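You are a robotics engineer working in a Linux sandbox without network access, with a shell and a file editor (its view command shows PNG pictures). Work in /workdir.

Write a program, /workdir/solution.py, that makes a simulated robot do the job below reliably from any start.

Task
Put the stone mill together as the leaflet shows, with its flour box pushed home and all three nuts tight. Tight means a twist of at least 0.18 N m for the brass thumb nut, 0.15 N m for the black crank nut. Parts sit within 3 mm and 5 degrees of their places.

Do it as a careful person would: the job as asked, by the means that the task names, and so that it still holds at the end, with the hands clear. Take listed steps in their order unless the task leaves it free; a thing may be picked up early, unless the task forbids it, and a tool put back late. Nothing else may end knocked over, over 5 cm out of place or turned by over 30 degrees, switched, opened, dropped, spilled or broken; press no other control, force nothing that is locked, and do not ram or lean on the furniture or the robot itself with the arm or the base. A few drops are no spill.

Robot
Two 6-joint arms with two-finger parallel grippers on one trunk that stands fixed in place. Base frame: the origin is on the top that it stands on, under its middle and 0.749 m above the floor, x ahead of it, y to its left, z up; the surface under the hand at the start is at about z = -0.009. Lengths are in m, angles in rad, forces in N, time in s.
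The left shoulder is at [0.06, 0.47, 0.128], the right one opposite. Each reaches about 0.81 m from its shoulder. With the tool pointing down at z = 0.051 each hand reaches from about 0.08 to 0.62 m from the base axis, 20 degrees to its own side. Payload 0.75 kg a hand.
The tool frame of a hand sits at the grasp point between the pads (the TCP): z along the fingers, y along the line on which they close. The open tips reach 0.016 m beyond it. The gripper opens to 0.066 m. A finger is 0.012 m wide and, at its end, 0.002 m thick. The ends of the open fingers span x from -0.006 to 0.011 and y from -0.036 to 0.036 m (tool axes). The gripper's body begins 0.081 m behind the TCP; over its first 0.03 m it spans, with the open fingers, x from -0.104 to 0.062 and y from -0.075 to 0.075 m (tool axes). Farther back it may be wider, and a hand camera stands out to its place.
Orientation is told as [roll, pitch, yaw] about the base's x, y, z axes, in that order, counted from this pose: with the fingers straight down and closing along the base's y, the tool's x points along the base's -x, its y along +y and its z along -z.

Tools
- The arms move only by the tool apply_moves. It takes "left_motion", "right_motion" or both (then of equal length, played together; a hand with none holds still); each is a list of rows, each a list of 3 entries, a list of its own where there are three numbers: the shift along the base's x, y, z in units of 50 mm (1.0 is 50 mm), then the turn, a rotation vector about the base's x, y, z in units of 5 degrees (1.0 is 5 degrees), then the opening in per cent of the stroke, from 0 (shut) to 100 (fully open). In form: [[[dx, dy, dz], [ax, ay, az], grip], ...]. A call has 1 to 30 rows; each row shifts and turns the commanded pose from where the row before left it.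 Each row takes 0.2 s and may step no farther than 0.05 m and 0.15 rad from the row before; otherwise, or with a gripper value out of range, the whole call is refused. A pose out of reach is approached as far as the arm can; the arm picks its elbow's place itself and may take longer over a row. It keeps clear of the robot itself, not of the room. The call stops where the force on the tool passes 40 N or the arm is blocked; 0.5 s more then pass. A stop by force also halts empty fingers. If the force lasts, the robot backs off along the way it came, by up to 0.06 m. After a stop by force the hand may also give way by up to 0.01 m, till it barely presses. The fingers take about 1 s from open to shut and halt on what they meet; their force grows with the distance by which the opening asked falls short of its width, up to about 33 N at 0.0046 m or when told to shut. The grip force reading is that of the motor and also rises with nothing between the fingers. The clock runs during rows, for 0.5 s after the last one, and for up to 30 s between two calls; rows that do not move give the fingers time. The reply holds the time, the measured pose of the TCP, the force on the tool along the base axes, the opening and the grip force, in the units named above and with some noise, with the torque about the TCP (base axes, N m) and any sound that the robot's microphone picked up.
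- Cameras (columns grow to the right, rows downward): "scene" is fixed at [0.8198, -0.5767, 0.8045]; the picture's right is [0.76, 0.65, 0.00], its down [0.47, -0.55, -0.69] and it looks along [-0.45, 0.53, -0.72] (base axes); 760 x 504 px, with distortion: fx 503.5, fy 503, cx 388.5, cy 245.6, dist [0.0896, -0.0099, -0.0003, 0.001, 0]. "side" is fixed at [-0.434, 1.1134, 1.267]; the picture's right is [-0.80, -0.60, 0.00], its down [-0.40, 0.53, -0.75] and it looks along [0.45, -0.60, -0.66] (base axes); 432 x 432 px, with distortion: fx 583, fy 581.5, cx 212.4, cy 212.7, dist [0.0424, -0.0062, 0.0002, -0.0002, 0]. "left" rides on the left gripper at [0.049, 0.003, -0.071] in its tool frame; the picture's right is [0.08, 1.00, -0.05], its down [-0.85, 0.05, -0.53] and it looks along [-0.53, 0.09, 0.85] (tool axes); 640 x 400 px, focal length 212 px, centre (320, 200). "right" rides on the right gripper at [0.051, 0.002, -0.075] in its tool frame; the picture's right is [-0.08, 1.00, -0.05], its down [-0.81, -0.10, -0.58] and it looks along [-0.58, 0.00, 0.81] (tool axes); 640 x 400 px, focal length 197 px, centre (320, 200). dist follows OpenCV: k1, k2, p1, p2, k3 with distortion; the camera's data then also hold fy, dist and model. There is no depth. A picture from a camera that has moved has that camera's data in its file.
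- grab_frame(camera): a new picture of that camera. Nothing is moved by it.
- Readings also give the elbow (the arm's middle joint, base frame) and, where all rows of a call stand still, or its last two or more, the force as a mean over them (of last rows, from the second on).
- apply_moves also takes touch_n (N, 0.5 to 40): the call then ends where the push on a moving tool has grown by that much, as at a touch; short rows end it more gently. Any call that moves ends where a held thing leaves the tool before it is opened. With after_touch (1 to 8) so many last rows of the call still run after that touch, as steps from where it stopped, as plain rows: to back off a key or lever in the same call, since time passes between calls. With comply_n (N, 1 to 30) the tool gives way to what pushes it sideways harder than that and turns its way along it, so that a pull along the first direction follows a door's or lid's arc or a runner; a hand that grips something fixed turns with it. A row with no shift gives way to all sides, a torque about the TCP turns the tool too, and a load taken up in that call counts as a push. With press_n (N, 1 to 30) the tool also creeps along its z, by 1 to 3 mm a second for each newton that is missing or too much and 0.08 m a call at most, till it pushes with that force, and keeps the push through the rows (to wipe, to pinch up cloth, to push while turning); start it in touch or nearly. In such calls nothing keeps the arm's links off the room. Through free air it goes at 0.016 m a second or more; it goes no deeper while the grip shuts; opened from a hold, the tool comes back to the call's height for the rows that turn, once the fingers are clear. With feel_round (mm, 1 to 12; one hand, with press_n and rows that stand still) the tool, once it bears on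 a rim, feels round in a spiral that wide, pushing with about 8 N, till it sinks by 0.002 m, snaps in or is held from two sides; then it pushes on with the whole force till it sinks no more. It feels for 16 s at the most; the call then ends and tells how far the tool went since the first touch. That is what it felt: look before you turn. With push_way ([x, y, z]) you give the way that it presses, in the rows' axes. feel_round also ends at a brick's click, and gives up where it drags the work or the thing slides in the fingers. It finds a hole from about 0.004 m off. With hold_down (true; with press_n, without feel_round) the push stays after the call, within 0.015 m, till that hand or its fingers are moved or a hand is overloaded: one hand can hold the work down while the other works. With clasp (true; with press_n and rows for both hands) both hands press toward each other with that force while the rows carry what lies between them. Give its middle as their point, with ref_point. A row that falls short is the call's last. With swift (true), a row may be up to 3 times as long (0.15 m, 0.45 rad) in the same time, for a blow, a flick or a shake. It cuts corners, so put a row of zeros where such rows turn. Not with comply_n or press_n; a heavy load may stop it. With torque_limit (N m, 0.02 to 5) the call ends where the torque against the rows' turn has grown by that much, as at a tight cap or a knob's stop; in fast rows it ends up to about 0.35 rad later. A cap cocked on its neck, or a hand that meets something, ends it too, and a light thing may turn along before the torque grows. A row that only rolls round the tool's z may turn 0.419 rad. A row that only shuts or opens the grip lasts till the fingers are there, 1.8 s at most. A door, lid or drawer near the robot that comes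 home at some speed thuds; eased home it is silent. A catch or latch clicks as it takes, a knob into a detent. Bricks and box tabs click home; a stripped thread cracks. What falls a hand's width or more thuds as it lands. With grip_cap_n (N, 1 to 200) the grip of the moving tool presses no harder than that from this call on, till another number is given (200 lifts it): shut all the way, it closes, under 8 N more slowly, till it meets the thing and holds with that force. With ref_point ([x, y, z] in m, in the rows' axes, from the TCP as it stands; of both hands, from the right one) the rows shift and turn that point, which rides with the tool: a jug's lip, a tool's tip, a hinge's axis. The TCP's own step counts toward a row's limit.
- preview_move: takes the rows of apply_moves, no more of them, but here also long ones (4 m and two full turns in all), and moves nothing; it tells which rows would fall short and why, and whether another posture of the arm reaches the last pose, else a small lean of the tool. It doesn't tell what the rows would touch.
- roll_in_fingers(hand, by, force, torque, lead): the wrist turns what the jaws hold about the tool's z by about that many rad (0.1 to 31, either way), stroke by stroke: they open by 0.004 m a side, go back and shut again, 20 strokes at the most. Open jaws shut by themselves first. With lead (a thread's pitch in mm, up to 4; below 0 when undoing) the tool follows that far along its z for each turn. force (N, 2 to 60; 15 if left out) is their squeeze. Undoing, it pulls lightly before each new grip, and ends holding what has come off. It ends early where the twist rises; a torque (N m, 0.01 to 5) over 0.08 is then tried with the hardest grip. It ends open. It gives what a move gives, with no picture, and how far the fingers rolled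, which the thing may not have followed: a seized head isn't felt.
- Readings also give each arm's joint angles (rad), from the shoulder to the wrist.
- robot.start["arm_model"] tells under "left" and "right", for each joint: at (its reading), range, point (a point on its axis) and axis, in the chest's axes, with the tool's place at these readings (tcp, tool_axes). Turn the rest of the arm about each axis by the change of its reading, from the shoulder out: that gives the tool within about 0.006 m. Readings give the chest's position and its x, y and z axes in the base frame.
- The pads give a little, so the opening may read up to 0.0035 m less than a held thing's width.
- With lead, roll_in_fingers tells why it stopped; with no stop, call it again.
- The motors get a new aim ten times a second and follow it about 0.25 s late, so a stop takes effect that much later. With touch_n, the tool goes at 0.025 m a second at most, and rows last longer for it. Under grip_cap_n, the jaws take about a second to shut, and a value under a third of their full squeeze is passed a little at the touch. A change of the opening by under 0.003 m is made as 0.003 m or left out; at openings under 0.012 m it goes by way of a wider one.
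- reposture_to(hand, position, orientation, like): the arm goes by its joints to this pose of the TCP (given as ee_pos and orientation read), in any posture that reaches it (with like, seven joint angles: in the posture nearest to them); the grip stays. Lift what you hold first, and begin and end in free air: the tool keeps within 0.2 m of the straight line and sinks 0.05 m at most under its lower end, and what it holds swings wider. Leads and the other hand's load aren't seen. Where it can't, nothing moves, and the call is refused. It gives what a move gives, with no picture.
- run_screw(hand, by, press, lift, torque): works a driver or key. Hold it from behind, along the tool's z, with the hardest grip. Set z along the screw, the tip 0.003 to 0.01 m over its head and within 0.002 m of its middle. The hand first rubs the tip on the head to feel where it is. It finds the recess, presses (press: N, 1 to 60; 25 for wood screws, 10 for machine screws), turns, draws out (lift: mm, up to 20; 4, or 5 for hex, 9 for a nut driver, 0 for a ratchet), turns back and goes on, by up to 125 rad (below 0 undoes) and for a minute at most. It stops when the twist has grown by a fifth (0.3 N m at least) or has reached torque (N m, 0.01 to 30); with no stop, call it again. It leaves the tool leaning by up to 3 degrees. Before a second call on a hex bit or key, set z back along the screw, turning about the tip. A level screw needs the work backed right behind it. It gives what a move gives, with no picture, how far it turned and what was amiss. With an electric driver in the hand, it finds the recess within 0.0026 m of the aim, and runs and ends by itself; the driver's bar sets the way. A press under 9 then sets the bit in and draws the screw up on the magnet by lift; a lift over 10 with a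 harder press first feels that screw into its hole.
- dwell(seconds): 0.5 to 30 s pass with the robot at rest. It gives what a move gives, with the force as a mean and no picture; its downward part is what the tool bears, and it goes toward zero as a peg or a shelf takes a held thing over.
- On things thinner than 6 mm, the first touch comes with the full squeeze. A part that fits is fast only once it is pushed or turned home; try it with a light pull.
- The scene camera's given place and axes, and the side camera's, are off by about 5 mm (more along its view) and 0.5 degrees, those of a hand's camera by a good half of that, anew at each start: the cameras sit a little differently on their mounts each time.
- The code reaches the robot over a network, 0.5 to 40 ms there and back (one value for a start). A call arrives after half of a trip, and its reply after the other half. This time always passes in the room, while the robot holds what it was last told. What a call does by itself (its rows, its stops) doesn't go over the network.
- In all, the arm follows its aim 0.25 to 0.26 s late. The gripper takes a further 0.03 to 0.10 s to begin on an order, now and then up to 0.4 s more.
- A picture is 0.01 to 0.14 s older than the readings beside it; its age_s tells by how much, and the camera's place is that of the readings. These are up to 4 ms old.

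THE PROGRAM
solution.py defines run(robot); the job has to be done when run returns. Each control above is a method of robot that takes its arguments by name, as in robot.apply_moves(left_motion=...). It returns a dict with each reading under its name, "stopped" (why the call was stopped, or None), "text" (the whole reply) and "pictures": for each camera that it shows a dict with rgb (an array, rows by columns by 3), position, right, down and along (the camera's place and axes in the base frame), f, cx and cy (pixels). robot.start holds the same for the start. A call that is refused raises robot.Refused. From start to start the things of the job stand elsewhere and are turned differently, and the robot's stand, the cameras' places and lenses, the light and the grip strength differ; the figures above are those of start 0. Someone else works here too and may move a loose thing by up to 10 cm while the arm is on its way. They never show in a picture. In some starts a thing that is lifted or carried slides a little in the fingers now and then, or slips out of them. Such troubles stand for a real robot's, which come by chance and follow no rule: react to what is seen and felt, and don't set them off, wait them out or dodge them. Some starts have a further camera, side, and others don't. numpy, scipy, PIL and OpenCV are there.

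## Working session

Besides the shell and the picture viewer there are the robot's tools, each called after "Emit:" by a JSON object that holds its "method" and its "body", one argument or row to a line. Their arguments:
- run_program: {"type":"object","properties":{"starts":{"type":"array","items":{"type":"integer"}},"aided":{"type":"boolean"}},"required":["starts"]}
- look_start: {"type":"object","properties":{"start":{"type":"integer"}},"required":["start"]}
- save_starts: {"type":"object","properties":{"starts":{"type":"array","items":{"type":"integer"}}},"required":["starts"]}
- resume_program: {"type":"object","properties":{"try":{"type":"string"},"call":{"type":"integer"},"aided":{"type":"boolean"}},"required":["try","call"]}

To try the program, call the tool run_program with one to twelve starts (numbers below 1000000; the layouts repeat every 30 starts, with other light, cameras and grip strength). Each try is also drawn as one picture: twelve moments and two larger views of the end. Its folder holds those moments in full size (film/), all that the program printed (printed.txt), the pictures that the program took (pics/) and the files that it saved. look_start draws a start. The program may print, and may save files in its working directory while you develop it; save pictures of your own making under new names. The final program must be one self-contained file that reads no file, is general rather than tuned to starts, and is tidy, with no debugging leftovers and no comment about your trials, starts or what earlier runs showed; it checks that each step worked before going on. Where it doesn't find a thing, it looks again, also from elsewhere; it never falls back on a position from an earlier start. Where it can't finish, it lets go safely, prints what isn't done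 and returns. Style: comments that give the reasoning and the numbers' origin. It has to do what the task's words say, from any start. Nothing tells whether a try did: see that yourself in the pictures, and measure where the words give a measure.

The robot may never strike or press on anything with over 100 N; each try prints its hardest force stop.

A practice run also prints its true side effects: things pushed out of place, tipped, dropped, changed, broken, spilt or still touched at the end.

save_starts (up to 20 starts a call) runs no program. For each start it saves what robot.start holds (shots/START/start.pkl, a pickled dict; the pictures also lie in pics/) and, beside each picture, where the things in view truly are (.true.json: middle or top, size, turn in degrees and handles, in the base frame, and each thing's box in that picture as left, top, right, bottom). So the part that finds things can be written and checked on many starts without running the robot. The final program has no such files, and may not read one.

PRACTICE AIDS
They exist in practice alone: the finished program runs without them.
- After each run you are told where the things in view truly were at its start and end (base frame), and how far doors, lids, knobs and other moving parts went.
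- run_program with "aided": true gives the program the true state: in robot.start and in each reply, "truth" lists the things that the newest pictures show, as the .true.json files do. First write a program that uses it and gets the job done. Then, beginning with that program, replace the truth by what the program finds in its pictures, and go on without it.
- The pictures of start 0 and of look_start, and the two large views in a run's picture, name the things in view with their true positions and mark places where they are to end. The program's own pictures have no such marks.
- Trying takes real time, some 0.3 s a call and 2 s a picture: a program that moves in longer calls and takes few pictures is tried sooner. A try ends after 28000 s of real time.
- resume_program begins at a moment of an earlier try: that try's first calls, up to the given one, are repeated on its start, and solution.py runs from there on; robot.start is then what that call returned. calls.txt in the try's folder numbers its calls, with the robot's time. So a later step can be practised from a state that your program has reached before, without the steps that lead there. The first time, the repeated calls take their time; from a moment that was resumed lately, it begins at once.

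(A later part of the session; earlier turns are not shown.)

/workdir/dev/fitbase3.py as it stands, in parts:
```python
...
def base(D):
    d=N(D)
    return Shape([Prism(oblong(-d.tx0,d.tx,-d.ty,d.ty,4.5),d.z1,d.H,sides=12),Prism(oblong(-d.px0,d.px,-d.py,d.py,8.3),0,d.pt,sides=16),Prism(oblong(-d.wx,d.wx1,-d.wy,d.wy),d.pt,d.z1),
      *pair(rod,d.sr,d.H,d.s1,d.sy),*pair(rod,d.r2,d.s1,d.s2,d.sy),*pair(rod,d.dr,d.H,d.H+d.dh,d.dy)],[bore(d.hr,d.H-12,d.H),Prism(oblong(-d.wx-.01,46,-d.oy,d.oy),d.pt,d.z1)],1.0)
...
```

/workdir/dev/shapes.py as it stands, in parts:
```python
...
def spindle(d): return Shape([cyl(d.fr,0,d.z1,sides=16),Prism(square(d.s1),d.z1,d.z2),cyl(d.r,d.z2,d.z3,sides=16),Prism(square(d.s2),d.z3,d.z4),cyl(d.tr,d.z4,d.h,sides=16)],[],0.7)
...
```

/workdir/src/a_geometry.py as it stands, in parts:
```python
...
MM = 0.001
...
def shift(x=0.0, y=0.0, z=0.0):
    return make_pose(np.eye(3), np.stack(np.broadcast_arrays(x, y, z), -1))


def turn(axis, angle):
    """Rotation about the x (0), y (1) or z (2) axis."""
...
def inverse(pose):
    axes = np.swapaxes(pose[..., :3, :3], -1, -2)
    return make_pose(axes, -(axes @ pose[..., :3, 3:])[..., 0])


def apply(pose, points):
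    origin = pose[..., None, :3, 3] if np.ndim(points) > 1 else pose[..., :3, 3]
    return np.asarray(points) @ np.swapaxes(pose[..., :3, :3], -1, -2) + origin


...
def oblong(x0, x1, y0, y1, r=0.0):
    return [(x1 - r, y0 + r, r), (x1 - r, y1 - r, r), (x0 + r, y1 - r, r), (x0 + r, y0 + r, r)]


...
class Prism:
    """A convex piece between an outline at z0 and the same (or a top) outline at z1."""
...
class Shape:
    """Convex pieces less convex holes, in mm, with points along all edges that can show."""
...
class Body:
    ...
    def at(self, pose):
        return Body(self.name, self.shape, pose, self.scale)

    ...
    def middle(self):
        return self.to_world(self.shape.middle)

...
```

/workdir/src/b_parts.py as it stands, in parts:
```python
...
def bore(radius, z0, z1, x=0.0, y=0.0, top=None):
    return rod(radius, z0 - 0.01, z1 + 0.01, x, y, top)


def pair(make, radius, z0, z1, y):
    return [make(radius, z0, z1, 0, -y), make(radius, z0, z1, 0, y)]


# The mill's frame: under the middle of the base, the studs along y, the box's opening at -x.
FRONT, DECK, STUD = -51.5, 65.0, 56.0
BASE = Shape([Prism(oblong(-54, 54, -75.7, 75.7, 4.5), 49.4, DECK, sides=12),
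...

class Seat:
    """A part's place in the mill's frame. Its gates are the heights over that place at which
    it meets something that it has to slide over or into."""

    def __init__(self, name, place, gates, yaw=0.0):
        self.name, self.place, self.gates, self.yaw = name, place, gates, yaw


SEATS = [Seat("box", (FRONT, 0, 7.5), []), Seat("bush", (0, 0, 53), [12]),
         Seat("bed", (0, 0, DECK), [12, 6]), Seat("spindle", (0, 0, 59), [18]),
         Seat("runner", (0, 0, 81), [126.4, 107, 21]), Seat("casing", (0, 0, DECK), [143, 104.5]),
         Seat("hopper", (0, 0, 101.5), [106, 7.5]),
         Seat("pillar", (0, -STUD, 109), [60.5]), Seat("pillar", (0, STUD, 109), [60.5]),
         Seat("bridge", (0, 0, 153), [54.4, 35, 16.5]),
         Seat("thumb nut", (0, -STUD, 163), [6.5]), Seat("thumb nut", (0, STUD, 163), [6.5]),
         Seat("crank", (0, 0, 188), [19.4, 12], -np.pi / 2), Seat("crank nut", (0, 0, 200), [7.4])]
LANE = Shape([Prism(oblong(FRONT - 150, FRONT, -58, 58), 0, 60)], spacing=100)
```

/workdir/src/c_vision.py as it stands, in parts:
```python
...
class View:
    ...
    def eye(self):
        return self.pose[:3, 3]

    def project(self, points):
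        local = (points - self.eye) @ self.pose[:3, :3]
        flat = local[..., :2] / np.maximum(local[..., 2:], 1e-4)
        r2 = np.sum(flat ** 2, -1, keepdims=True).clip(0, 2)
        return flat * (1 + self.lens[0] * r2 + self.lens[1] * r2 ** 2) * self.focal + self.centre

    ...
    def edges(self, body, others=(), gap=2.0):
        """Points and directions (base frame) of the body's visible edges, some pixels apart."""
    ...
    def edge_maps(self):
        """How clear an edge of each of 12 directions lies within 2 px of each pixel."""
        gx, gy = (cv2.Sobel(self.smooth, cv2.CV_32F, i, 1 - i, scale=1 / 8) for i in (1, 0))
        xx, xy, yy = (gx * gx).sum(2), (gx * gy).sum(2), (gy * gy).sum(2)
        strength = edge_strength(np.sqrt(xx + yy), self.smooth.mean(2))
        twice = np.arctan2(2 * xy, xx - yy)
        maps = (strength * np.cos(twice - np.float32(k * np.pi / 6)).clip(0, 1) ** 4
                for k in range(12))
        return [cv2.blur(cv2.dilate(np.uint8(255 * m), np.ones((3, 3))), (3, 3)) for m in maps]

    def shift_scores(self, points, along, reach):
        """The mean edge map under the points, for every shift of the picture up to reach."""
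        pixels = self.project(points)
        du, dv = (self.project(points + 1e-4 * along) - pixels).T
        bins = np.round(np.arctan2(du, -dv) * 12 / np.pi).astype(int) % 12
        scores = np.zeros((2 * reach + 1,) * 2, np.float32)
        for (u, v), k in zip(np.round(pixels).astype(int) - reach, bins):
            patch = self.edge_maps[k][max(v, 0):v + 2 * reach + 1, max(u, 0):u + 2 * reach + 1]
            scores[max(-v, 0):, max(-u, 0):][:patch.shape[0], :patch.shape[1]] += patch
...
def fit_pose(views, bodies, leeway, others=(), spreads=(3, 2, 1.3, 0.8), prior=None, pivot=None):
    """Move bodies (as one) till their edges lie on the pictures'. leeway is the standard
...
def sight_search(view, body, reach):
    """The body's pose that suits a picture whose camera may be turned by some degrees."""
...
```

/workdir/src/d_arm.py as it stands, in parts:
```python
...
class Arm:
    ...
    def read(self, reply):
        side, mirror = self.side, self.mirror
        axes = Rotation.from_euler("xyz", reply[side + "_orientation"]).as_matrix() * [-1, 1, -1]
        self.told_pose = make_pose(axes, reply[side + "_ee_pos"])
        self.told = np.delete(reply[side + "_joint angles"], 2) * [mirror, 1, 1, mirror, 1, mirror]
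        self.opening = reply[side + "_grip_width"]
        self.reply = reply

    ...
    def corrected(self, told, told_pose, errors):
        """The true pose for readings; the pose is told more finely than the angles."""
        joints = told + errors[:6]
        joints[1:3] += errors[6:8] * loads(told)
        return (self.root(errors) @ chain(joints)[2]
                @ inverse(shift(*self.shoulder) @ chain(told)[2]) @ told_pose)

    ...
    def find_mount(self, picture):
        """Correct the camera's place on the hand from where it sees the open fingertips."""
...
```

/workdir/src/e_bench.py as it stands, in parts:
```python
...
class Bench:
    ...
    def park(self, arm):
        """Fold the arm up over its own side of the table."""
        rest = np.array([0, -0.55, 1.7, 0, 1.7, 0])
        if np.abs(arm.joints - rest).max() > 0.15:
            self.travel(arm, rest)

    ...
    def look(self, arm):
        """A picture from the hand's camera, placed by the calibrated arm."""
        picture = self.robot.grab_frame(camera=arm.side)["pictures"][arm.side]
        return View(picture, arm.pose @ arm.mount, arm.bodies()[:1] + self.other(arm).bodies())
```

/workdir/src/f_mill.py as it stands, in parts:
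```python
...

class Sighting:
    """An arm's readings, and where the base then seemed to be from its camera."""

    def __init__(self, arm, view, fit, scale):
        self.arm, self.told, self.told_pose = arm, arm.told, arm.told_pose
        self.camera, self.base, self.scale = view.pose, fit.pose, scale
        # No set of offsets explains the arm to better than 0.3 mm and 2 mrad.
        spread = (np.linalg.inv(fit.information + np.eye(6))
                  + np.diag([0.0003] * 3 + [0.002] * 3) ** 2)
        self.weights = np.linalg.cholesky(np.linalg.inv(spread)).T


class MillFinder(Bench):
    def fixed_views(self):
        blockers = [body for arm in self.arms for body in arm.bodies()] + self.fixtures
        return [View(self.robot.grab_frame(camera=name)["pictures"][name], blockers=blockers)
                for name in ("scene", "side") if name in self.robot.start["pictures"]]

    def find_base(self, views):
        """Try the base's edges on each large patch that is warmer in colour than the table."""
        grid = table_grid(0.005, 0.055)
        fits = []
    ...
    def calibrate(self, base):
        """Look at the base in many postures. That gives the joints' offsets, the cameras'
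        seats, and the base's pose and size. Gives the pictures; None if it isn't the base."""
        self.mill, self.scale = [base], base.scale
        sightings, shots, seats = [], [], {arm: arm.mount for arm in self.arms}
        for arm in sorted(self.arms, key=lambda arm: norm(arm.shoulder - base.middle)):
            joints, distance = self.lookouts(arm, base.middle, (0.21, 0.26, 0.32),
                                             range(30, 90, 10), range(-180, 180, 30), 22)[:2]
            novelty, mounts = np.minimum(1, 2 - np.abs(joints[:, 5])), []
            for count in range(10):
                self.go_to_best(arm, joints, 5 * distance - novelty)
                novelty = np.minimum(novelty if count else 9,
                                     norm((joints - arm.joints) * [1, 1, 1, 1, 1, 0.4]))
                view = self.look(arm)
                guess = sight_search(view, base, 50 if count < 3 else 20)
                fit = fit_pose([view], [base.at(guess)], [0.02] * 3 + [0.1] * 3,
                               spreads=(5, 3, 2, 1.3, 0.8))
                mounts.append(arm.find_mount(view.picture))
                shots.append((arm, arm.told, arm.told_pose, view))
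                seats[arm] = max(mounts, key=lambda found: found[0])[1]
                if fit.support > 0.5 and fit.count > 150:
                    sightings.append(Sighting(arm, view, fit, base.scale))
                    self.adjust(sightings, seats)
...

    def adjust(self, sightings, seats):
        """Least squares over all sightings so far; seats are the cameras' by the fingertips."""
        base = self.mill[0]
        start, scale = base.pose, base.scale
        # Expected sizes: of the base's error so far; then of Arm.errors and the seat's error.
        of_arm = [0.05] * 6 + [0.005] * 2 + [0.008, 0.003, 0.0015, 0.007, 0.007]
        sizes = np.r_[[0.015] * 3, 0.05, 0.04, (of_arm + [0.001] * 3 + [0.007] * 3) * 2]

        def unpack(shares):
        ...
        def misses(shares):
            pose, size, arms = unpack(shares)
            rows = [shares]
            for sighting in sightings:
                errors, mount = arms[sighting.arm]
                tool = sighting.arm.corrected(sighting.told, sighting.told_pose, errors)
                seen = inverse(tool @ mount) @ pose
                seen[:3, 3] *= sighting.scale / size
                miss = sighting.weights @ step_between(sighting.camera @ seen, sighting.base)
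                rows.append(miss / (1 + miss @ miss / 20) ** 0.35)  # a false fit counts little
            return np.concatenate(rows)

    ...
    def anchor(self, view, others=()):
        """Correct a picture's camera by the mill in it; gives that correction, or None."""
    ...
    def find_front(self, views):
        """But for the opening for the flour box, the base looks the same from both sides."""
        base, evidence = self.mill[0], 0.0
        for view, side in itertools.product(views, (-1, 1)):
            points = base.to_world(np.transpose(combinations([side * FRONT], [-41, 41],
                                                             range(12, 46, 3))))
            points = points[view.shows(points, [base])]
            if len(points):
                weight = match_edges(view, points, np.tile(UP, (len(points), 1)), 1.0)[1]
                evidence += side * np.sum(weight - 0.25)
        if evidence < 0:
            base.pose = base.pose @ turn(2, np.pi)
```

```bash
cd /workdir && cat dev/lib.py dev/fitbase3.py dev/mock.py dev/plantest.py dev/truth.py dev/mont.py; sed -n '/^class Dev\|^def run/,$p' runs/013_start9/solution.py | tail -40
```

```text
import glob,sys,pickle,time
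sys.path.insert(0,'/workdir/dev')
for _f in sorted(glob.glob('/workdir/src/*.py')): exec(compile(open(_f).read(),_f,'exec'))
from mont import mont
import truth
np.set_printoptions(precision=2,suppress=True,linewidth=220)
def overlay(view,bodies,others=(),k=3,crop=None,rot=True,pad=12,size=None):
    P=[view.project(view.edges(b,[*others,*[o for o in bodies if o is not b]])[0]) for b in bodies]
    if crop=='auto':
        A=np.vstack(P)
        if len(A)==0: A=np.array([[0,0],view.size])
        c=(A.min(0)+A.max(0))/2;h=min((A.max(0)-A.min(0)).max()/2+pad,199)
        c=np.clip(c,h,view.size-h);crop=(int(c[0]-h),int(c[1]-h),int(c[0]-h)+int(2*h),int(c[1]-h)+int(2*h))
    if crop is None: crop=(0,0,*view.size)
    im=view.picture['rgb'].astype(np.float32)[crop[1]:crop[3],crop[0]:crop[2]]
    if size: k=size/max(im.shape[:2])
    im=cv2.resize(im,None,fx=k,fy=k,interpolation=cv2.INTER_CUBIC).clip(0,255)
    im=(255*(im/255)**0.8).astype(np.uint8)
    for i,p in enumerate(P):
        for u in (p-crop[:2]+0.5)*k-0.5: cv2.circle(im,(int(round(u[0]*8)),int(round(u[1]*8))),6,[(0,255,0),(255,0,255),(0,255,255),(255,255,0)][i%4],-1,cv2.LINE_AA,3)
    return np.ascontiguousarray(im[::-1,::-1]) if rot and view.size[0]==640 else im
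from scipy.spatial import cKDTree
R0=np.diag([-1.,1,-1])
def rpose(r,h): return make_pose(Rotation.from_euler('xyz',r[h+'_orientation']).as_matrix()@R0,r[h+'_ee_pos'])
def coarse(v,b,reach=40,rolls=(-4,-2,0,2,4),zooms=(0.94,0.97,1,1.03,1.06)):
    best=(-1,b.pose)
    ax=unit(b.middle-v.eye)
    for r in rolls:
        for z in zooms:
            P=shift(*v.eye)@nudged(np.eye(4),np.r_[(z-1)*(b.middle-v.eye),ax*r*DEG])@shift(*-v.eye)@b.pose
            for re in (reach,8):
                pts,al=v.edges(b.at(P),gap=5)
                if len(pts)<8: s=-1;break
                S=v.shift_scores(pts,al,re);j,i=np.unravel_index(S.argmax(),S.shape);s=S.max()
                c=pts.mean(0);a=unit(c-v.eye);a2=v.rays(v.project(c)+[i-re,j-re])
                P=shift(*v.eye)@nudged(np.eye(4),np.r_[0,0,0,np.cross(a,a2)])@shift(*-v.eye)@P
            if s>best[0]: best=(s,P)
    return best
def fitdims(fn,D,free,obs,spreads=(3,2,1.5,1,1),sig=3.0,verbose=True):
    """obs: list of dict(views,pose,prior,leeway,scale); fn(D)->Shape"""
    D=dict(D)
    for sp in spreads:
        S=fn(D);pert=[]
        feat=lambda P,T:np.c_[P,3*unit(T)]
        for k in free:
            S2=fn({**D,k:D[k]+0.02});pert.append((S2,cKDTree(feat(S2.points,S2.tangents))))
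        fn(D)
        n=len(free);H=np.eye(n)/sig**2;g=np.zeros(n);sup=[];keep=[]
        for o in obs:
            b=Body('x',S,o['pose'],o.get('scale',1))
            f=fit_pose(o['views'],[b],o['leeway'],spreads=(sp,),prior=o['prior'],others=o.get('others',()));o['pose']=f.pose;b=b.at(f.pose);sup.append(f.support);o['fit']=f
            J=[];W=[];Rr=[]
            for v in o['views']:
                P,A=v.edges(b,o.get('others',()))
                if len(P)<3: continue
                m,w,sl=match_edges(v,P,A,sp);Pl=b.to_shape(P);Al=A@b.pose[:3,:3]
                cols=[]
                for S2,T in pert:
                    i=T.query(feat(Pl,Al))[1];d=S2.points[i]-Pl;t2=unit(S2.tangents[i]);d-=t2*np.sum(d*t2,1)[:,None]
                    d[norm(d)>0.06]=0
                    cols.append(np.sum(sl*(d@b.pose[:3,:3].T*b.scale*MM),1)/0.02)
                J.append(np.c_[np.array(cols).T,sl,np.cross(P-b.pose[:3,3],sl)]);W.append(w);Rr.append(m)
            if not J: continue
            J=np.vstack(J);W=np.concatenate(W)/2.25;Rr=np.concatenate(Rr)
            A=(J.T*W)@J;bb=(J.T*W)@Rr;K=np.diag(1/np.maximum(o['leeway'],1e-6)**2)
            A[n:,n:]+=K;bb[n:]+=K@step_between(o['pose'],o['prior'])
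            X=np.linalg.solve(A[n:,n:],np.c_[A[n:,:n],bb[n:]]);H+=A[:n,:n]-A[:n,n:]@X[:,:n];g+=bb[:n]-A[:n,n:]@X[:,n];keep.append((o,X))
        dx=np.linalg.solve(H,g)
        for o,X in keep:o['pose']=nudged(o['pose'],X[:,n]-X[:,:n]@dx)
        for k,x in zip(free,dx):D[k]=float(D[k]+x)
    if verbose:
        print('support',np.round(np.mean(sup),3),np.round(np.min(sup),3))
        print(', '.join(f'{k}={D[k]:.2f}({s:.2f})' for k,s in zip(free,np.sqrt(np.diag(np.linalg.inv(H))))))
    return D
def fingers0(w=66,m=1.5):
    P=[]
    for s in(-1,1):
        yy=lambda a,b:sorted((s*a,s*b))
        P.append(Prism(oblong(-30-m,24+m,*yy(w/2+7.4-m,w/2+37+m)),-64,16+m,top=oblong(-2.2-m,7.6+m,*yy(w/2-m,w/2+1.5+m))))
    return Shape(P,[],50)
def tips0(w=66):
    P=[]
    for s in(-1,1):
        yy=lambda a,b:sorted((s*a,s*b))
        P.append(Prism(oblong(-19.9,17.75,*yy(w/2+4.74,w/2+24.4)),-35,16,top=oblong(-2.23,7.61,*yy(w/2,w/2+1.53))))
    S=Shape(P,[],0.5);k=S.points[:,2]>-20
    for a in('points','tangents','face_a','face_b','crease'):setattr(S,a,getattr(S,a)[k])
    S.crease[:]=False
    return S
def mount0(pic,r,h):
    v=View(pic);v.pose=inverse(rpose(r,h))@v.pose
    b=Body('f',tips0(r[h+'_grip_width']*1000),np.eye(4));P,A=v.edges(b);Sx=v.shift_scores(P,A,25);j,i=np.unravel_index(cv2.blur(Sx,(5,5)).argmax(),Sx.shape)
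    c=np.array([0,0,0.005]);a2=v.rays(v.project(c)+[i-25,j-25]);t=v.eye+a2*norm(c-v.eye)-c
    f=fit_pose([v],[b.at(shift(*t))],[.003]*3+[.005]*3,spreads=(8,6,4,3,2,1),prior=np.eye(4))
    return inverse(f.pose)@v.pose,v.pose,f.support
import json
from PIL import Image
def load_pic(run,n,cam):
    calls=[int(l.split()[0]) for l in open(f'{run}/calls.txt') if 'grab' in l]
    fs=sorted([x for x in glob.glob(f'{run}/pics/*.png') if '/000_' not in x],key=lambda x:int(x.split('/')[-1].split('_')[0]))
    f=fs[calls.index(n)-len(calls)];assert cam in f.split('/')[-1],(f,cam)
    p=json.load(open(f[:-3]+'json'));p['rgb']=np.array(Image.open(f).convert('RGB'));return p
class Fake:
    def __init__(s,n): s.start=pickle.load(open(f'/workdir/shots/{n%30}/start.pkl','rb'))
def set_arm(a,q,w=0.066):
    a.told=np.array(q,float);a.told_pose=a.forward(a.told);a.opening=w
TN={'flour box':'box','brass bush':'bush','grey bed stone':'bed','steel spindle':'spindle','beige runner stone':'runner','stone casing':'casing','wooden hopper':'hopper','black pillar':'pillar','green bridge':'bridge','orange crank':'crank','brass thumb nut':'thumb nut','black crank nut':'crank nut','spindle block':'block'}
def true_bodies(T,sc):
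    out=[]
    for t in T:
        P=shift(*t['centre'][:2],t['foot_top_z'][0])@turn(2,t['yaw']*DEG)
        if t['name']=='leaflet': out.append(Body('leaflet',LEAFLET,P,t['size'][0]/.420))
        elif t['name'] in TN:
            n=TN[t['name']];S=SHAPES[n]
            if n in('casing','bridge','box','bed'):P=P@turn(2,np.pi/2)
            out.append(Body(n,S,P@shift(*(-S.middle[:2]*sc*MM)),sc))
    return out
def layout(cls,s):
    J=cls(Fake(s));T=truth.things(s);J.scale=truth.scale(T)*1.031;J.loose=true_bodies(T,J.scale);J.table=min(b.pose[2,3] for b in J.loose)
    P=pickle.load(open('/workdir/dev/mills.pkl','rb'))[s];P=(P[0] if isinstance(P,(tuple,list)) else P).copy();P[2,3]=J.table
    if P[0,0]<0:P=P@turn(2,np.pi)
    J.mill=[Body('base',BASE,P,J.scale)]
    for a in J.arms:set_arm(a,[0,-.55,1.7,0,1.7,0])
    return J
from lib import *
class N:
    def __init__(s,d): s.__dict__.update(d)
def base(D):
    d=N(D)
    return Shape([Prism(oblong(-d.tx0,d.tx,-d.ty,d.ty,4.5),d.z1,d.H,sides=12),Prism(oblong(-d.px0,d.px,-d.py,d.py,8.3),0,d.pt,sides=16),Prism(oblong(-d.wx,d.wx1,-d.wy,d.wy),d.pt,d.z1),
      *pair(rod,d.sr,d.H,d.s1,d.sy),*pair(rod,d.r2,d.s1,d.s2,d.sy),*pair(rod,d.dr,d.H,d.H+d.dh,d.dy)],[bore(d.hr,d.H-12,d.H),Prism(oblong(-d.wx-.01,46,-d.oy,d.oy),d.pt,d.z1)],1.0)
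D=dict(tx0=54,px0=57,wx1=51.4,tx=54,ty=75.4,z1=49.4,H=65,px=56.8,py=99,pt=7.5,wx=51.3,wy=73.2,sr=3.8,s1=166,s2=169.5,r2=3,sy=56,dr=2.35,dh=6.7,dy=20,hr=10.2,oy=41.1)
obs=[]
for r in('runs/017_start9','runs/013_start9','runs/013_start2','runs/011_start6','runs/011_start4','runs/011_start12'):
  V,M=pickle.load(open(r+'/log.pkl','rb'))
  for v in V:
    if not v['mill'] or ('what' in v and v['what'][0]!='base'):continue
    P,sc=V[-1]['mill'][0][1:]
    if P[0,0]<0:P=P@turn(2,np.pi)
    b=Body('base',base(D) if not obs else obs[0]['S'],P,sc);w=View(load_pic(r,v['n'],v['side']),v['pose'],[Body('g',gripper_shape(round(v['opening']*1000)),v['tool'])])
    if len(w.edges(b)[0])<200:continue
    f=fit_pose([w],[b],[.01]*3+[.03]*3,spreads=(6,4,3,2,1))
    if f.support>.6:obs.append(dict(views=[w],pose=f.pose,prior=f.pose,leeway=[.01]*3+[.03]*3,scale=sc,S=b.shape))
print(len(obs))
D=fitdims(base,D,[k for k in D if k!='sy'],obs,spreads=(3,3,2,2,1.5,1,1,.8))

obs.sort(key=lambda o:norm(o['views'][0].eye-o['pose'][:3,3]-[0,0,.05]))
L=[o for o in obs if unit(o['views'][0].eye-o['pose'][:3,3])[2]<.7]
mont([overlay(o['views'][0],[Body('b',base(D),o['pose'],o['scale'])],crop='auto',size=640) for o in [obs[25]]+L[:10:2]],'view/a.png',3)
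# kinematic stand-in for the robot, for smoke tests of motion code
from lib import *
class Mock:
    class Refused(Exception): pass
    def __init__(s,n):
        s.start=Fake(n).start;s.r=dict(s.start);s.P={h:rpose(s.start,h) for h in('left','right')};s.calls=0;s.rows=0
        s.sh={h:np.add(s.start['chest position'],s.start['arm_model'][h]['point'][1]) for h in s.P}
    def reply(s):
        for h,P in s.P.items():
            m=1 if h=='right' else -1;q=unchain(shift(*-s.sh[h])@P)*[m,1,1,m,1,m]
            s.r.update({h+'_ee_pos':list(P[:3,3]),h+'_orientation':list(Rotation.from_matrix(P[:3,:3]*[-1,1,-1]).as_euler('xyz')),h+'_joint angles':list(np.insert(q,2,0))})
        s.calls+=1;return dict(s.r,stopped=None,text='')
    def apply_moves(s,**k):
        for h in s.P:
            for d,a,g in k.get(h+'_motion',[]): s.P[h]=nudged(s.P[h],np.r_[np.multiply(d,.05),np.multiply(a,5*DEG)]);s.r[h+'_grip_width']=g*.00066;s.rows+=1
        return s.reply()
    def reposture_to(s,**k): return s.reply()
    def grab_frame(s,camera): return s.reply()
if __name__=='__main__':
    R=Mock(2);J=Hands(R)
    for a in J.arms: J.park(a);print(a.joints,R.calls,R.rows);a.settle(shift(z=-.05)@a.pose);a.set_opening(.02)
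from lib import *
for s in map(int,sys.argv[1:]):
    J=layout(Planner,s);t=time.time();o=[]
    for seat in SEATS:
        C=[b for b in J.loose if b.name==seat.name]
        P=J.in_mill(seat.place,seat.yaw)
        if seat.name=='box': J.loose0=J.loose; J.loose=[b for b in J.loose if b.name=='box' or J.lane().distance(b.to_world(b.shape.points)).min()>0]
        if C:
            part=C[0];G=alike(seat.name,P@shift(-.06) if seat.name=='box' else P);rise=max(seat.gates+[10])*MM*J.scale+HOVER
            p=J.plan(part,G,rise);r=''
            if p.cost>6:
                p2=J.plan_by_table(part,G,rise)
                if p2.cost<p.cost: p=J.plan(part,G,rise,p2.goal);r='R%.0f'%p2.cost
            o.append('%s %s%s%.1f/%d'%(seat.name[:3],r,p.arm.side[0],p.cost,lean(p.grasp@turn(0,np.pi))/DEG*np.sign(p.grasp[2,0])) if p.arm else seat.name+' NONE')
            if seat.name=='box': J.loose=J.loose0
            J.loose.remove(part);o[-1]+=' w%.0f'%(p.width*1000) if seat.name=='casing' and p.arm else ''
        J.mill.append(Body(seat.name,SHAPES[seat.name],P,J.scale))
    print(s,'%.0fs'%(time.time()-t),' | '.join(o),flush=True)
import json,glob,numpy as np
def things(s):
    th={}
    for f in glob.glob(f'/workdir/shots/{s}/pics/*.true.json'):
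        for t in json.load(open(f))['things']:
            th[(t['name'],tuple(t['centre']))]=t
    return list(th.values())
def scale(T):
    g=lambda n:[t for t in T if t['name']==n][0]['size']
    return (g('steel spindle')[2]+g('stone casing')[0]+g('green bridge')[0]+g('flour box')[1])/(0.153+0.140+0.140+0.126)
import sys
from PIL import Image,ImageDraw
def mont(files,out,cols=3,scale=1,rot=False,crop=None):
    ims=[Image.open(f).convert('RGB') if isinstance(f,str) else Image.fromarray(f) for f in files]
    if crop: ims=[i.crop(crop) for i in ims]
    if rot: ims=[i.rotate(180) for i in ims]
    ims=[i.resize((int(i.width*scale),int(i.height*scale)),Image.LANCZOS) for i in ims]
    w=max(i.width for i in ims);h=max(i.height for i in ims)
    W=Image.new('RGB',(w*cols,h*((len(ims)+cols-1)//cols)))
    d=ImageDraw.Draw(W)
    for k,i in enumerate(ims):
        W.paste(i,((k%cols)*w,(k//cols)*h))
        d.text(((k%cols)*w+3,(k//cols)*h+3),files[k].split('/')[-1] if isinstance(files[k],str) else str(k),fill=(0,255,255))
    W.save(out)
if __name__=='__main__':
    import argparse
    a=argparse.ArgumentParser();a.add_argument('files',nargs='+');a.add_argument('-o',default='/workdir/view/a.png');a.add_argument('-c',type=int,default=3);a.add_argument('-s',type=float,default=1);a.add_argument('-r',action='store_true');a.add_argument('-k',type=int,nargs=4)
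    a=a.parse_args();mont(a.files,a.o,a.c,a.s,a.r,a.k)
def run(robot): dev_run(robot, main)
```

```bash
cd /workdir && sed -n '/^def main/,$p' runs/013_start9/solution.py; ls runs; cat runs/013_start9/out.log | tail -30; ls runs/013_start9 start0/pics; python - <<'E'
import json
print(json.load(open('/workdir/shots/0/pics/000_scene.true.json')))
E
```

```text
def main(tap):
    J = Hands(tap)
    for arm in J.arms: J.park(arm)
    V = J.fixed_views()
    bases = J.find_base(V); log([(b.pose[:3, 3], b.scale) for b in bases])
    T = list(tap.truth.values())
    J.loose = true_bodies(T, bases[0].scale)
    J.unseen.append(Body('clutter', Shape([Prism(oblong(150, 900, -330, 330), 0, 150)], spacing=500), np.eye(4)))
    views = J.calibrate(bases[0]); b = J.mill[0]; J.unseen = []
    log('mill', b.pose[:3, 3] * 1000, heading(b.pose) / DEG, b.scale, len(views))
    for arm in J.arms: log(arm.errors * 1000, arm.mount[:3, 3] * 1000)
    J.loose = true_bodies(tap.truth.values(), J.scale); log([b.name for b in J.loose], J.loose[0].pose[2, 3])
    save_state(J, 'calibrated')
    for seat in SEATS[1:4]:
        part = [b for b in J.loose if b.name == seat.name][0]
        rise = max(seat.gates) * MM * J.scale + HOVER
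        plan = J.plan(part, alike(seat.name, J.in_mill(seat.place, seat.yaw)), rise); arm = plan.arm
        log(seat.name, plan.cost, arm.side, lean(plan.grasp) / DEG)
        J.take(part, plan)
        tool = lambda h: shift(z=h) @ plan.goal @ inverse(arm.held.pose)
        err = lambda: mm(step_between(plan.goal, arm.pose @ arm.held.pose))
        J.travel(arm, arm.solve(tool(rise))); J.sight(arm)
        for g in seat.gates:
            h = g * MM * J.scale
            arm.settle(tool(h + .007), .001); J.sight(arm); arm.settle(tool(h + .003), .0005); log('gate', err(), true_now(seat.name))
            save_state(J, 'gate')
            arm.move(tool(h - .005), .01, touching=True); log('through', err(), arm.reply[arm.side + '_wrist_force'])
        arm.move(tool(-.004), .01, touching=True); log('down', err(), arm.reply[arm.side + '_wrist_force'])
        J.sight(arm); log('seen', err(), true_now(seat.name))
        p = J.let_go(arm, plan.width, rise); J.mill.append(p.at(plan.goal)); v = J.sight(arm); note(v, J.mill, 'done'); log('left', true_now(seat.name))
        save_state(J, seat.name)
def run(robot): dev_run(robot, main)
003_start2
004_start2
005_start0
006_start0
006_start4
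006_start7
007_start0
009_start0
010_start6
011_start12
011_start4
011_start6
012_start2
012_start9
013_start2
013_start9
014_start9
015_start9
016_start9
017_start9
[111 309s] down [ 1.4 -1.6  6.8 -1.  -0.9  0.1] [-4.3, 4.9, 14.1]
[112 309s]   anchor [-0.1  0.5 -0.3 -0.2  0.1  0. ]
[112 309s]   hold sup 0.73 n 160 [-0.   0.  -1.1  0.2 -0.2  0. ] w 17.7
[112 309s] seen [ 1.2 -0.9  7.6 -1.  -0.9  0.1] [([0.364, 0.134, 0.072], 61.0, 3, [0.06, 0.084])]
[115 312s]   anchor [-0.3 -0.   1.5  0.1 -0.6  0. ]
[115 312s] left [([0.361, 0.134, 0.061], 61.0, 0, [0.05, 0.073])]
[115 312s] STATE bush
[115 312s] bed 2.4750088931773986 left 170.00000000000003
[120 326s]   spot bed sup 0.70 n 269 [ 1.1  0.1 -3.5 -0.   0.   0.8] z 0.6
[121 328s]   settle 1 [-0.4  0.3 -0.8 -0.1  0.1 -0.5]
[122 328s]   spot bed sup 0.75 n 327 [ 0.   0.1  0.2 -0.   0.1 -0.2] z 0.8
[123 329s]   settle 1 [-0.3 -0.3  0.9 -0.2  0.1  0.2]
[124 330s]   settle 1 [-0.5  0.4  0.4  0.2 -0.1  0.4]
[125 330s]   settle 1 [-0.2 -0.5 -0.2  0.1 -0.2 -0. ]
[128 333s]   hold sup 0.75 n 345 [-0.6  0.1  0.3  0.1 -1.8  0. ] w 53.6
[128 333s] Traceback (most recent call last):
  File "solution.py", line 1356, in dev_run
    try: fn(TAP)
         ~~^^^^^
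  File "solution.py", line 1448, in main
    J.travel(arm, arm.solve(tool(rise))); J.sight(arm)
    ~~~~~~~~^^^^^^^^^^^^^^^^^^^^^^^^^^^^
  File "solution.py", line 920, in travel
    stations, path = self.route(arm, goal), []
                     ~~~~~~~~~~^^^^^^^^^^^
  File "solution.py", line 916, in route
    raise Trouble(f"there is no clear way for the {arm.side} arm")
<run_path>.Trouble: there is no clear way for the left arm

[128 333s] cpu 89.266733706
runs/013_start9:
calls.txt
film
film.png
log.pkl
out.log
ov
pics
printed.txt
solution.py
state_109.pkl
state_115.pkl
state_82.pkl
texts.log

start0/pics:
000_left.json
000_left.png
000_right.json
000_right.png
000_scene.json
000_scene.png
000_side.json
000_side.png
{'time_s': 0.0, 'things': [{'name': 'flour box', 'centre': [0.604, 0.006, 0.011], 'size': [0.097, 0.126, 0.041], 'yaw': -133.0, 'tilt': 0, 'foot_top_z': [-0.009, 0.032], 'box': [467, 285, 530, 349]}, {'name': 'brass bush', 'centre': [0.44, -0.2, 0.003], 'size': [0.021, 0.021, 0.025], 'yaw': 37.0, 'tilt': 0, 'foot_top_z': [-0.009, 0.016], 'box': [359, 330, 370, 345]}, {'name': 'grey bed stone', 'centre': [0.32, -0.365, -0.001], 'size': [0.06, 0.06, 0.017], 'yaw': 54.0, 'tilt': 0, 'foot_top_z': [-0.009, 0.007], 'box': [236, 345, 272, 379]}, {'name': 'steel spindle', 'centre': [0.475, -0.097, 0.072], 'size': [0.011, 0.011, 0.153], 'yaw': -111.0, 'tilt': 0, 'foot_top_z': [-0.005, 0.148], 'box': [410, 264, 418, 312]}, {'name': 'beige runner stone', 'centre': [0.11, -0.035, 0.001], 'size': [0.06, 0.06, 0.02], 'yaw': 163.0, 'tilt': 0, 'foot_top_z': [-0.009, 0.01], 'box': [295, 205, 321, 229]}, {'name': 'stone casing', 'centre': [0.222, 0.402, 0.014], 'size': [0.14, 0.082, 0.045], 'yaw': 19.0, 'tilt': 0, 'foot_top_z': [-0.009, 0.036], 'box': [430, 132, 482, 164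]}, {'name': 'wooden hopper', 'centre': [0.337, -0.079, 0.013], 'size': [0.087, 0.087, 0.044], 'yaw': -36.0, 'tilt': 0, 'foot_top_z': [-0.009, 0.035], 'box': [346, 249, 388, 289]}, {'name': 'black pillar', 'centre': [0.466, 0.071, 0.014], 'size': [0.021, 0.021, 0.045], 'yaw': 143.0, 'tilt': 0, 'foot_top_z': [-0.009, 0.036], 'box': [453, 250, 465, 271]}, {'name': 'black pillar', 'centre': [0.232, 0.197, 0.014], 'size': [0.021, 0.021, 0.045], 'yaw': 14.0, 'tilt': 0, 'foot_top_z': [-0.009, 0.036], 'box': [406, 177, 415, 196]}, {'name': 'green bridge', 'centre': [0.319, -0.226, -0.004], 'size': [0.14, 0.029, 0.01], 'yaw': 154.0, 'tilt': 0, 'foot_top_z': [-0.009, 0.001], 'box': [295, 287, 326, 344]}, {'name': 'orange crank', 'centre': [0.531, -0.348, 0.018], 'size': [0.105, 0.025, 0.054], 'yaw': 5.0, 'tilt': 0, 'foot_top_z': [-0.009, 0.044], 'box': [318, 405, 371, 450]}, {'name': 'brass thumb nut', 'centre': [0.128, -0.279, -0.001], 'size': [0.027, 0.027, 0.015], 'yaw': -39.0, 'tilt': 0, 'foot_top_z': [-0.009, 0.006], 'box': [221, 274, 236, 287]}, {'name': 'brass thumb nut', 'centre': [0.268, 0.054, -0.001], 'size': [0.027, 0.027, 0.015], 'yaw': -40.0, 'tilt': 0, 'foot_top_z': [-0.009, 0.006], 'box': [377, 221, 389, 233]}, {'name': 'black crank nut', 'centre': [0.311, 0.251, 0.0], 'size': [0.026, 0.026, 0.019], 'yaw': 162.0, 'tilt': 0, 'foot_top_z': [-0.009, 0.01], 'box': [444, 187, 454, 199]}, {'name': 'spindle block', 'centre': [0.475, -0.097, 0.004], 'size': [0.062, 0.062, 0.027], 'yaw': -75.0, 'tilt': 0, 'foot_top_z': [-0.009, 0.018], 'box': [393, 293, 433, 334]}]}
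```

View /workdir/start0/pics/000_scene.png

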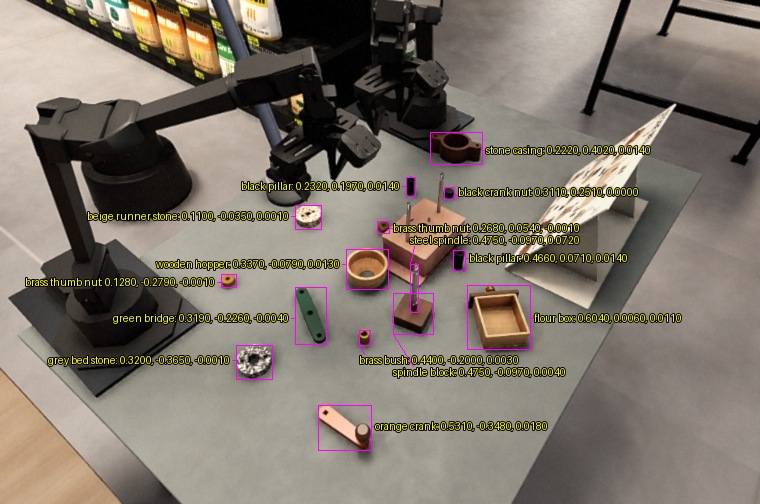

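```bash
cd /workdir && sed -i 's/^D=dict(tx0=54.*/D=dict(tx0=52.2,px0=55.3,wx1=54.7,tx=57,ty=76.1,z1=49.6,H=65.4,px=59.8,py=100,pt=7.5,wx=49.5,wy=73.9,sr=3.9,s1=169.1,s2=171.5,r2=3.1,sy=56,dr=2.6,dh=7,dy=20.1,hr=10.26,oy=41.5)/' dev/fitbase3.py && time python dev/fitbase3.py
```

```text
150
support 0.767 0.609
tx0=52.21(0.03), px0=55.25(0.05), wx1=54.79(0.09), tx=57.06(0.04), ty=76.12(0.03), z1=49.69(0.09), H=65.49(0.08), px=59.90(0.07), py=100.05(0.06), pt=7.51(0.05), wx=49.48(0.06), wy=73.94(0.05), sr=3.93(0.01), s1=169.45(0.13), s2=171.31(0.13), r2=3.11(0.01), dr=2.65(0.03), dh=6.91(0.10), dy=20.18(0.04), hr=10.29(0.02), oy=41.48(0.06)
real	1m44.372s
user	2m34.627s
sys	0m0.831s
```

```bash
cd /workdir && python - <<'E'
import re
def sub(f,a,b):
    s=open(f).read(); assert s.count(a)==1,(f,a,s.count(a)); open(f,'w').write(s.replace(a,b))
s=open('src/b_parts.py').read()
i=s.index('FRONT, DECK, STUD =');j=s.index('KNOB =')
s=s[:i]+'''FRONT, DECK, STUD, STUD_TIP = -49.5, 65.5, 56.0, 171.5
BASE = Shape([Prism(oblong(-52.2, 57.1, -76.1, 76.1, 4.5), 49.7, DECK, sides=12),
              Prism(oblong(-55.2, 59.9, -100, 100, 8.3), 0, 7.5, sides=16),
              Prism(oblong(FRONT, 54.8, -73.9, 73.9), 7.5, 49.7),
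              *pair(rod, 3.95, DECK, 169.5, STUD), *pair(rod, 3.1, 169.5, STUD_TIP, STUD),
              *pair(rod, 2.65, DECK, DECK + 7, 20.1)],
             [bore(10.3, DECK - 12, DECK), Prism(oblong(FRONT - 0.01, 46, -41.5, 41.5), 7.5, 49.7)],
             spacing=1.5)
'''+s[j:]
i=s.index('class Seat:');j=s.index('LANE =')
s=s[:i]+'''class Seat:
    """A part's place in the mill's frame. Its gates are the heights at which its foot meets
    something that it has to slide over or into; those above the studs are on the spindle."""

    def __init__(self, name, place, gates, yaw=0.0):
        self.name, self.place, self.gates, self.yaw = name, place, gates, yaw


FOOT = 59.5  # of the spindle
SEATS = [Seat("box", (FRONT, 0, 7.5), []), Seat("bush", (0, 0, DECK - 12), [DECK]),
         Seat("bed", (0, 0, DECK), [DECK + 12]), Seat("spindle", (0, 0, FOOT), [DECK + 12]),
         Seat("runner", (0, 0, DECK + 16), [FOOT + 148.4, FOOT + 129, FOOT + 43]),
         Seat("casing", (0, 0, DECK), [STUD_TIP]), Seat("hopper", (0, 0, DECK + 36.5), [DECK + 44]),
         *(Seat("pillar", (0, y, DECK + 44), [STUD_TIP]) for y in (-STUD, STUD)),
         Seat("bridge", (0, 0, DECK + 88), [FOOT + 148.4, FOOT + 129, STUD_TIP]),
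         *(Seat("thumb nut", (0, y, DECK + 98), [STUD_TIP]) for y in (-STUD, STUD)),
         Seat("crank", (0, 0, FOOT + 129), [FOOT + 148.4, FOOT + 141], -np.pi / 2),
         Seat("crank nut", (0, 0, FOOT + 141), [FOOT + 148.4])]
'''+s[j:]
open('src/b_parts.py','w').write(s)

sub('src/c_vision.py','''        return [cv2.blur(cv2.dilate(np.uint8(255 * m), np.ones((3, 3))), (3, 3)) for m in maps]

    def shift_scores(self, points, along, reach):
        """The mean edge map under the points, for every shift of the picture up to reach."""
        pixels = self.project(points)
        du, dv = (self.project(points + 1e-4 * along) - pixels).T
        bins = np.round(np.arctan2(du, -dv) * 12 / np.pi).astype(int) % 12
        scores = np.zeros((2 * reach + 1,) * 2, np.float32)
        for (u, v), k in zip(np.round(pixels).astype(int) - reach, bins):
''','''        return np.array([cv2.blur(cv2.dilate(np.uint8(255 * m), np.ones((3, 3))), (3, 3))
                         for m in maps])

    def edge_cells(self, points, along):
        """The nearest pixel and the direction's number for points on edges."""
        pixels = self.project(points)
        du, dv = np.moveaxis(self.project(points + 1e-4 * along) - pixels, -1, 0)
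        return np.round(pixels).astype(int), np.round(np.arctan2(du, -dv) * 12 / np.pi).astype(int) % 12

    def move_scores(self, points, along, moves):
        """The mean edge map under the points, for each of many small moves of them."""
        pixels, bins = self.edge_cells(apply(moves, points), along @ inverse(moves)[:, :3, :3])
        u, v = np.moveaxis(pixels.clip(0, self.size - 1), -1, 0)
        return self.edge_maps[bins, v, u].sum(-1) / (255 * max(len(points), 1))

    def shift_scores(self, points, along, reach):
        """The mean edge map under the points, for every shift of the picture up to reach."""
        pixels, bins = self.edge_cells(points, along)
        scores = np.zeros((2 * reach + 1,) * 2, np.float32)
        for (u, v), k in zip(pixels - reach, bins):
''')

s=open('src/f_mill.py').read()
i=s.index('class Sighting:');j=s.index('class MillFinder')
s=s[:i]+'''class Sighting:
    """A picture of the base with the arm's readings, and where the base seems to be in it."""

    def __init__(self, arm, view):
        self.arm, self.told, self.told_pose, self.view = arm, arm.told, arm.told_pose, view

    def measure(self, base, reach=0):
        tool = self.arm.corrected(self.told, self.told_pose, self.arm.errors)
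        self.view.blockers[0].pose, self.view.pose = tool, tool @ self.arm.mount
        guess = sight_search(self.view, base, reach) if reach else base.pose
        fit = fit_pose([self.view], [base.at(guess)], [0.02] * 3 + [0.1] * 3,
                       spreads=(5, 3, 2, 1.3, 0.8))
        self.base, self.scale = fit.pose, base.scale
        self.good = fit.support > 0.5 and fit.count > 150
        # No set of offsets explains the arm to better than 0.3 mm and 2 mrad.
        spread = (np.linalg.inv(fit.information + np.eye(6))
                  + np.diag([0.0003] * 3 + [0.002] * 3) ** 2)
        self.weights = self.good * np.linalg.cholesky(np.linalg.inv(spread)).T


'''+s[j:]
i=s.index('                view = self.look(arm)\n                guess');j=s.index('    def adjust(')
s=s[:i]+'''                sightings.append(Sighting(arm, self.look(arm)))
                sightings[-1].measure(base, 50 if count < 3 else 20)
                mounts.append(arm.find_mount(sightings[-1].view.picture))
                seats[arm] = max(mounts, key=lambda found: found[0])[1]
                self.adjust(sightings, seats)
                if sum(not sighting.good for sighting in sightings[-count - 1:]) > 4:
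                    self.park(arm)
                    return None
            self.park(arm)
        views = [sighting.view for sighting in sightings]
        for last in (False, True):
            for sighting in sightings:
                sighting.measure(base)
            self.adjust(sightings, seats)
            placed = [view for view in views if self.anchor(view) is not None]
            if not last:
                self.find_front(placed)
        return placed

'''+s[j:]
s=s.replace("sightings, shots, seats = [], [], {arm","sightings, seats = [], {arm").replace("sighting.camera @ seen","sighting.view.pose @ seen")
s=s.replace('''the base looks the same from both sides."""''','''the base looks much the same from both sides."""''').replace("base.pose = base.pose @ turn(2, np.pi)","base.pose = base.pose @ shift(2 * BASE.middle[0] * self.scale * MM) @ turn(2, np.pi)")
open('src/f_mill.py','w').write(s)
E
cat > dev/ed.py <<'E'
def sub(f,a,b):
    f='/workdir/'+f;s=open(f).read(); assert s.count(a)==1,(f,a,s.count(a)); open(f,'w').write(s.replace(a,b))
def between(f,a,b,new):
    f='/workdir/'+f;s=open(f).read(); assert s.count(a)==1,(f,a,s.count(a)); i=s.index(a); j=s.index(b,i+1) if b else len(s); open(f,'w').write(s[:i]+new+s[j:])
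E
grep -n "leaflet" -i runs/011_start6/out.log | head; ls view
```

```text
7:[84 268s] ['box', 'bush', 'bed', 'spindle', 'runner', 'casing', 'hopper', 'pillar', 'pillar', 'bridge', 'crank', 'thumb', 'thumb', 'cap', 'block', 'leaflet']
a.png
b.png
lay.png
m0.png
m1.png
```

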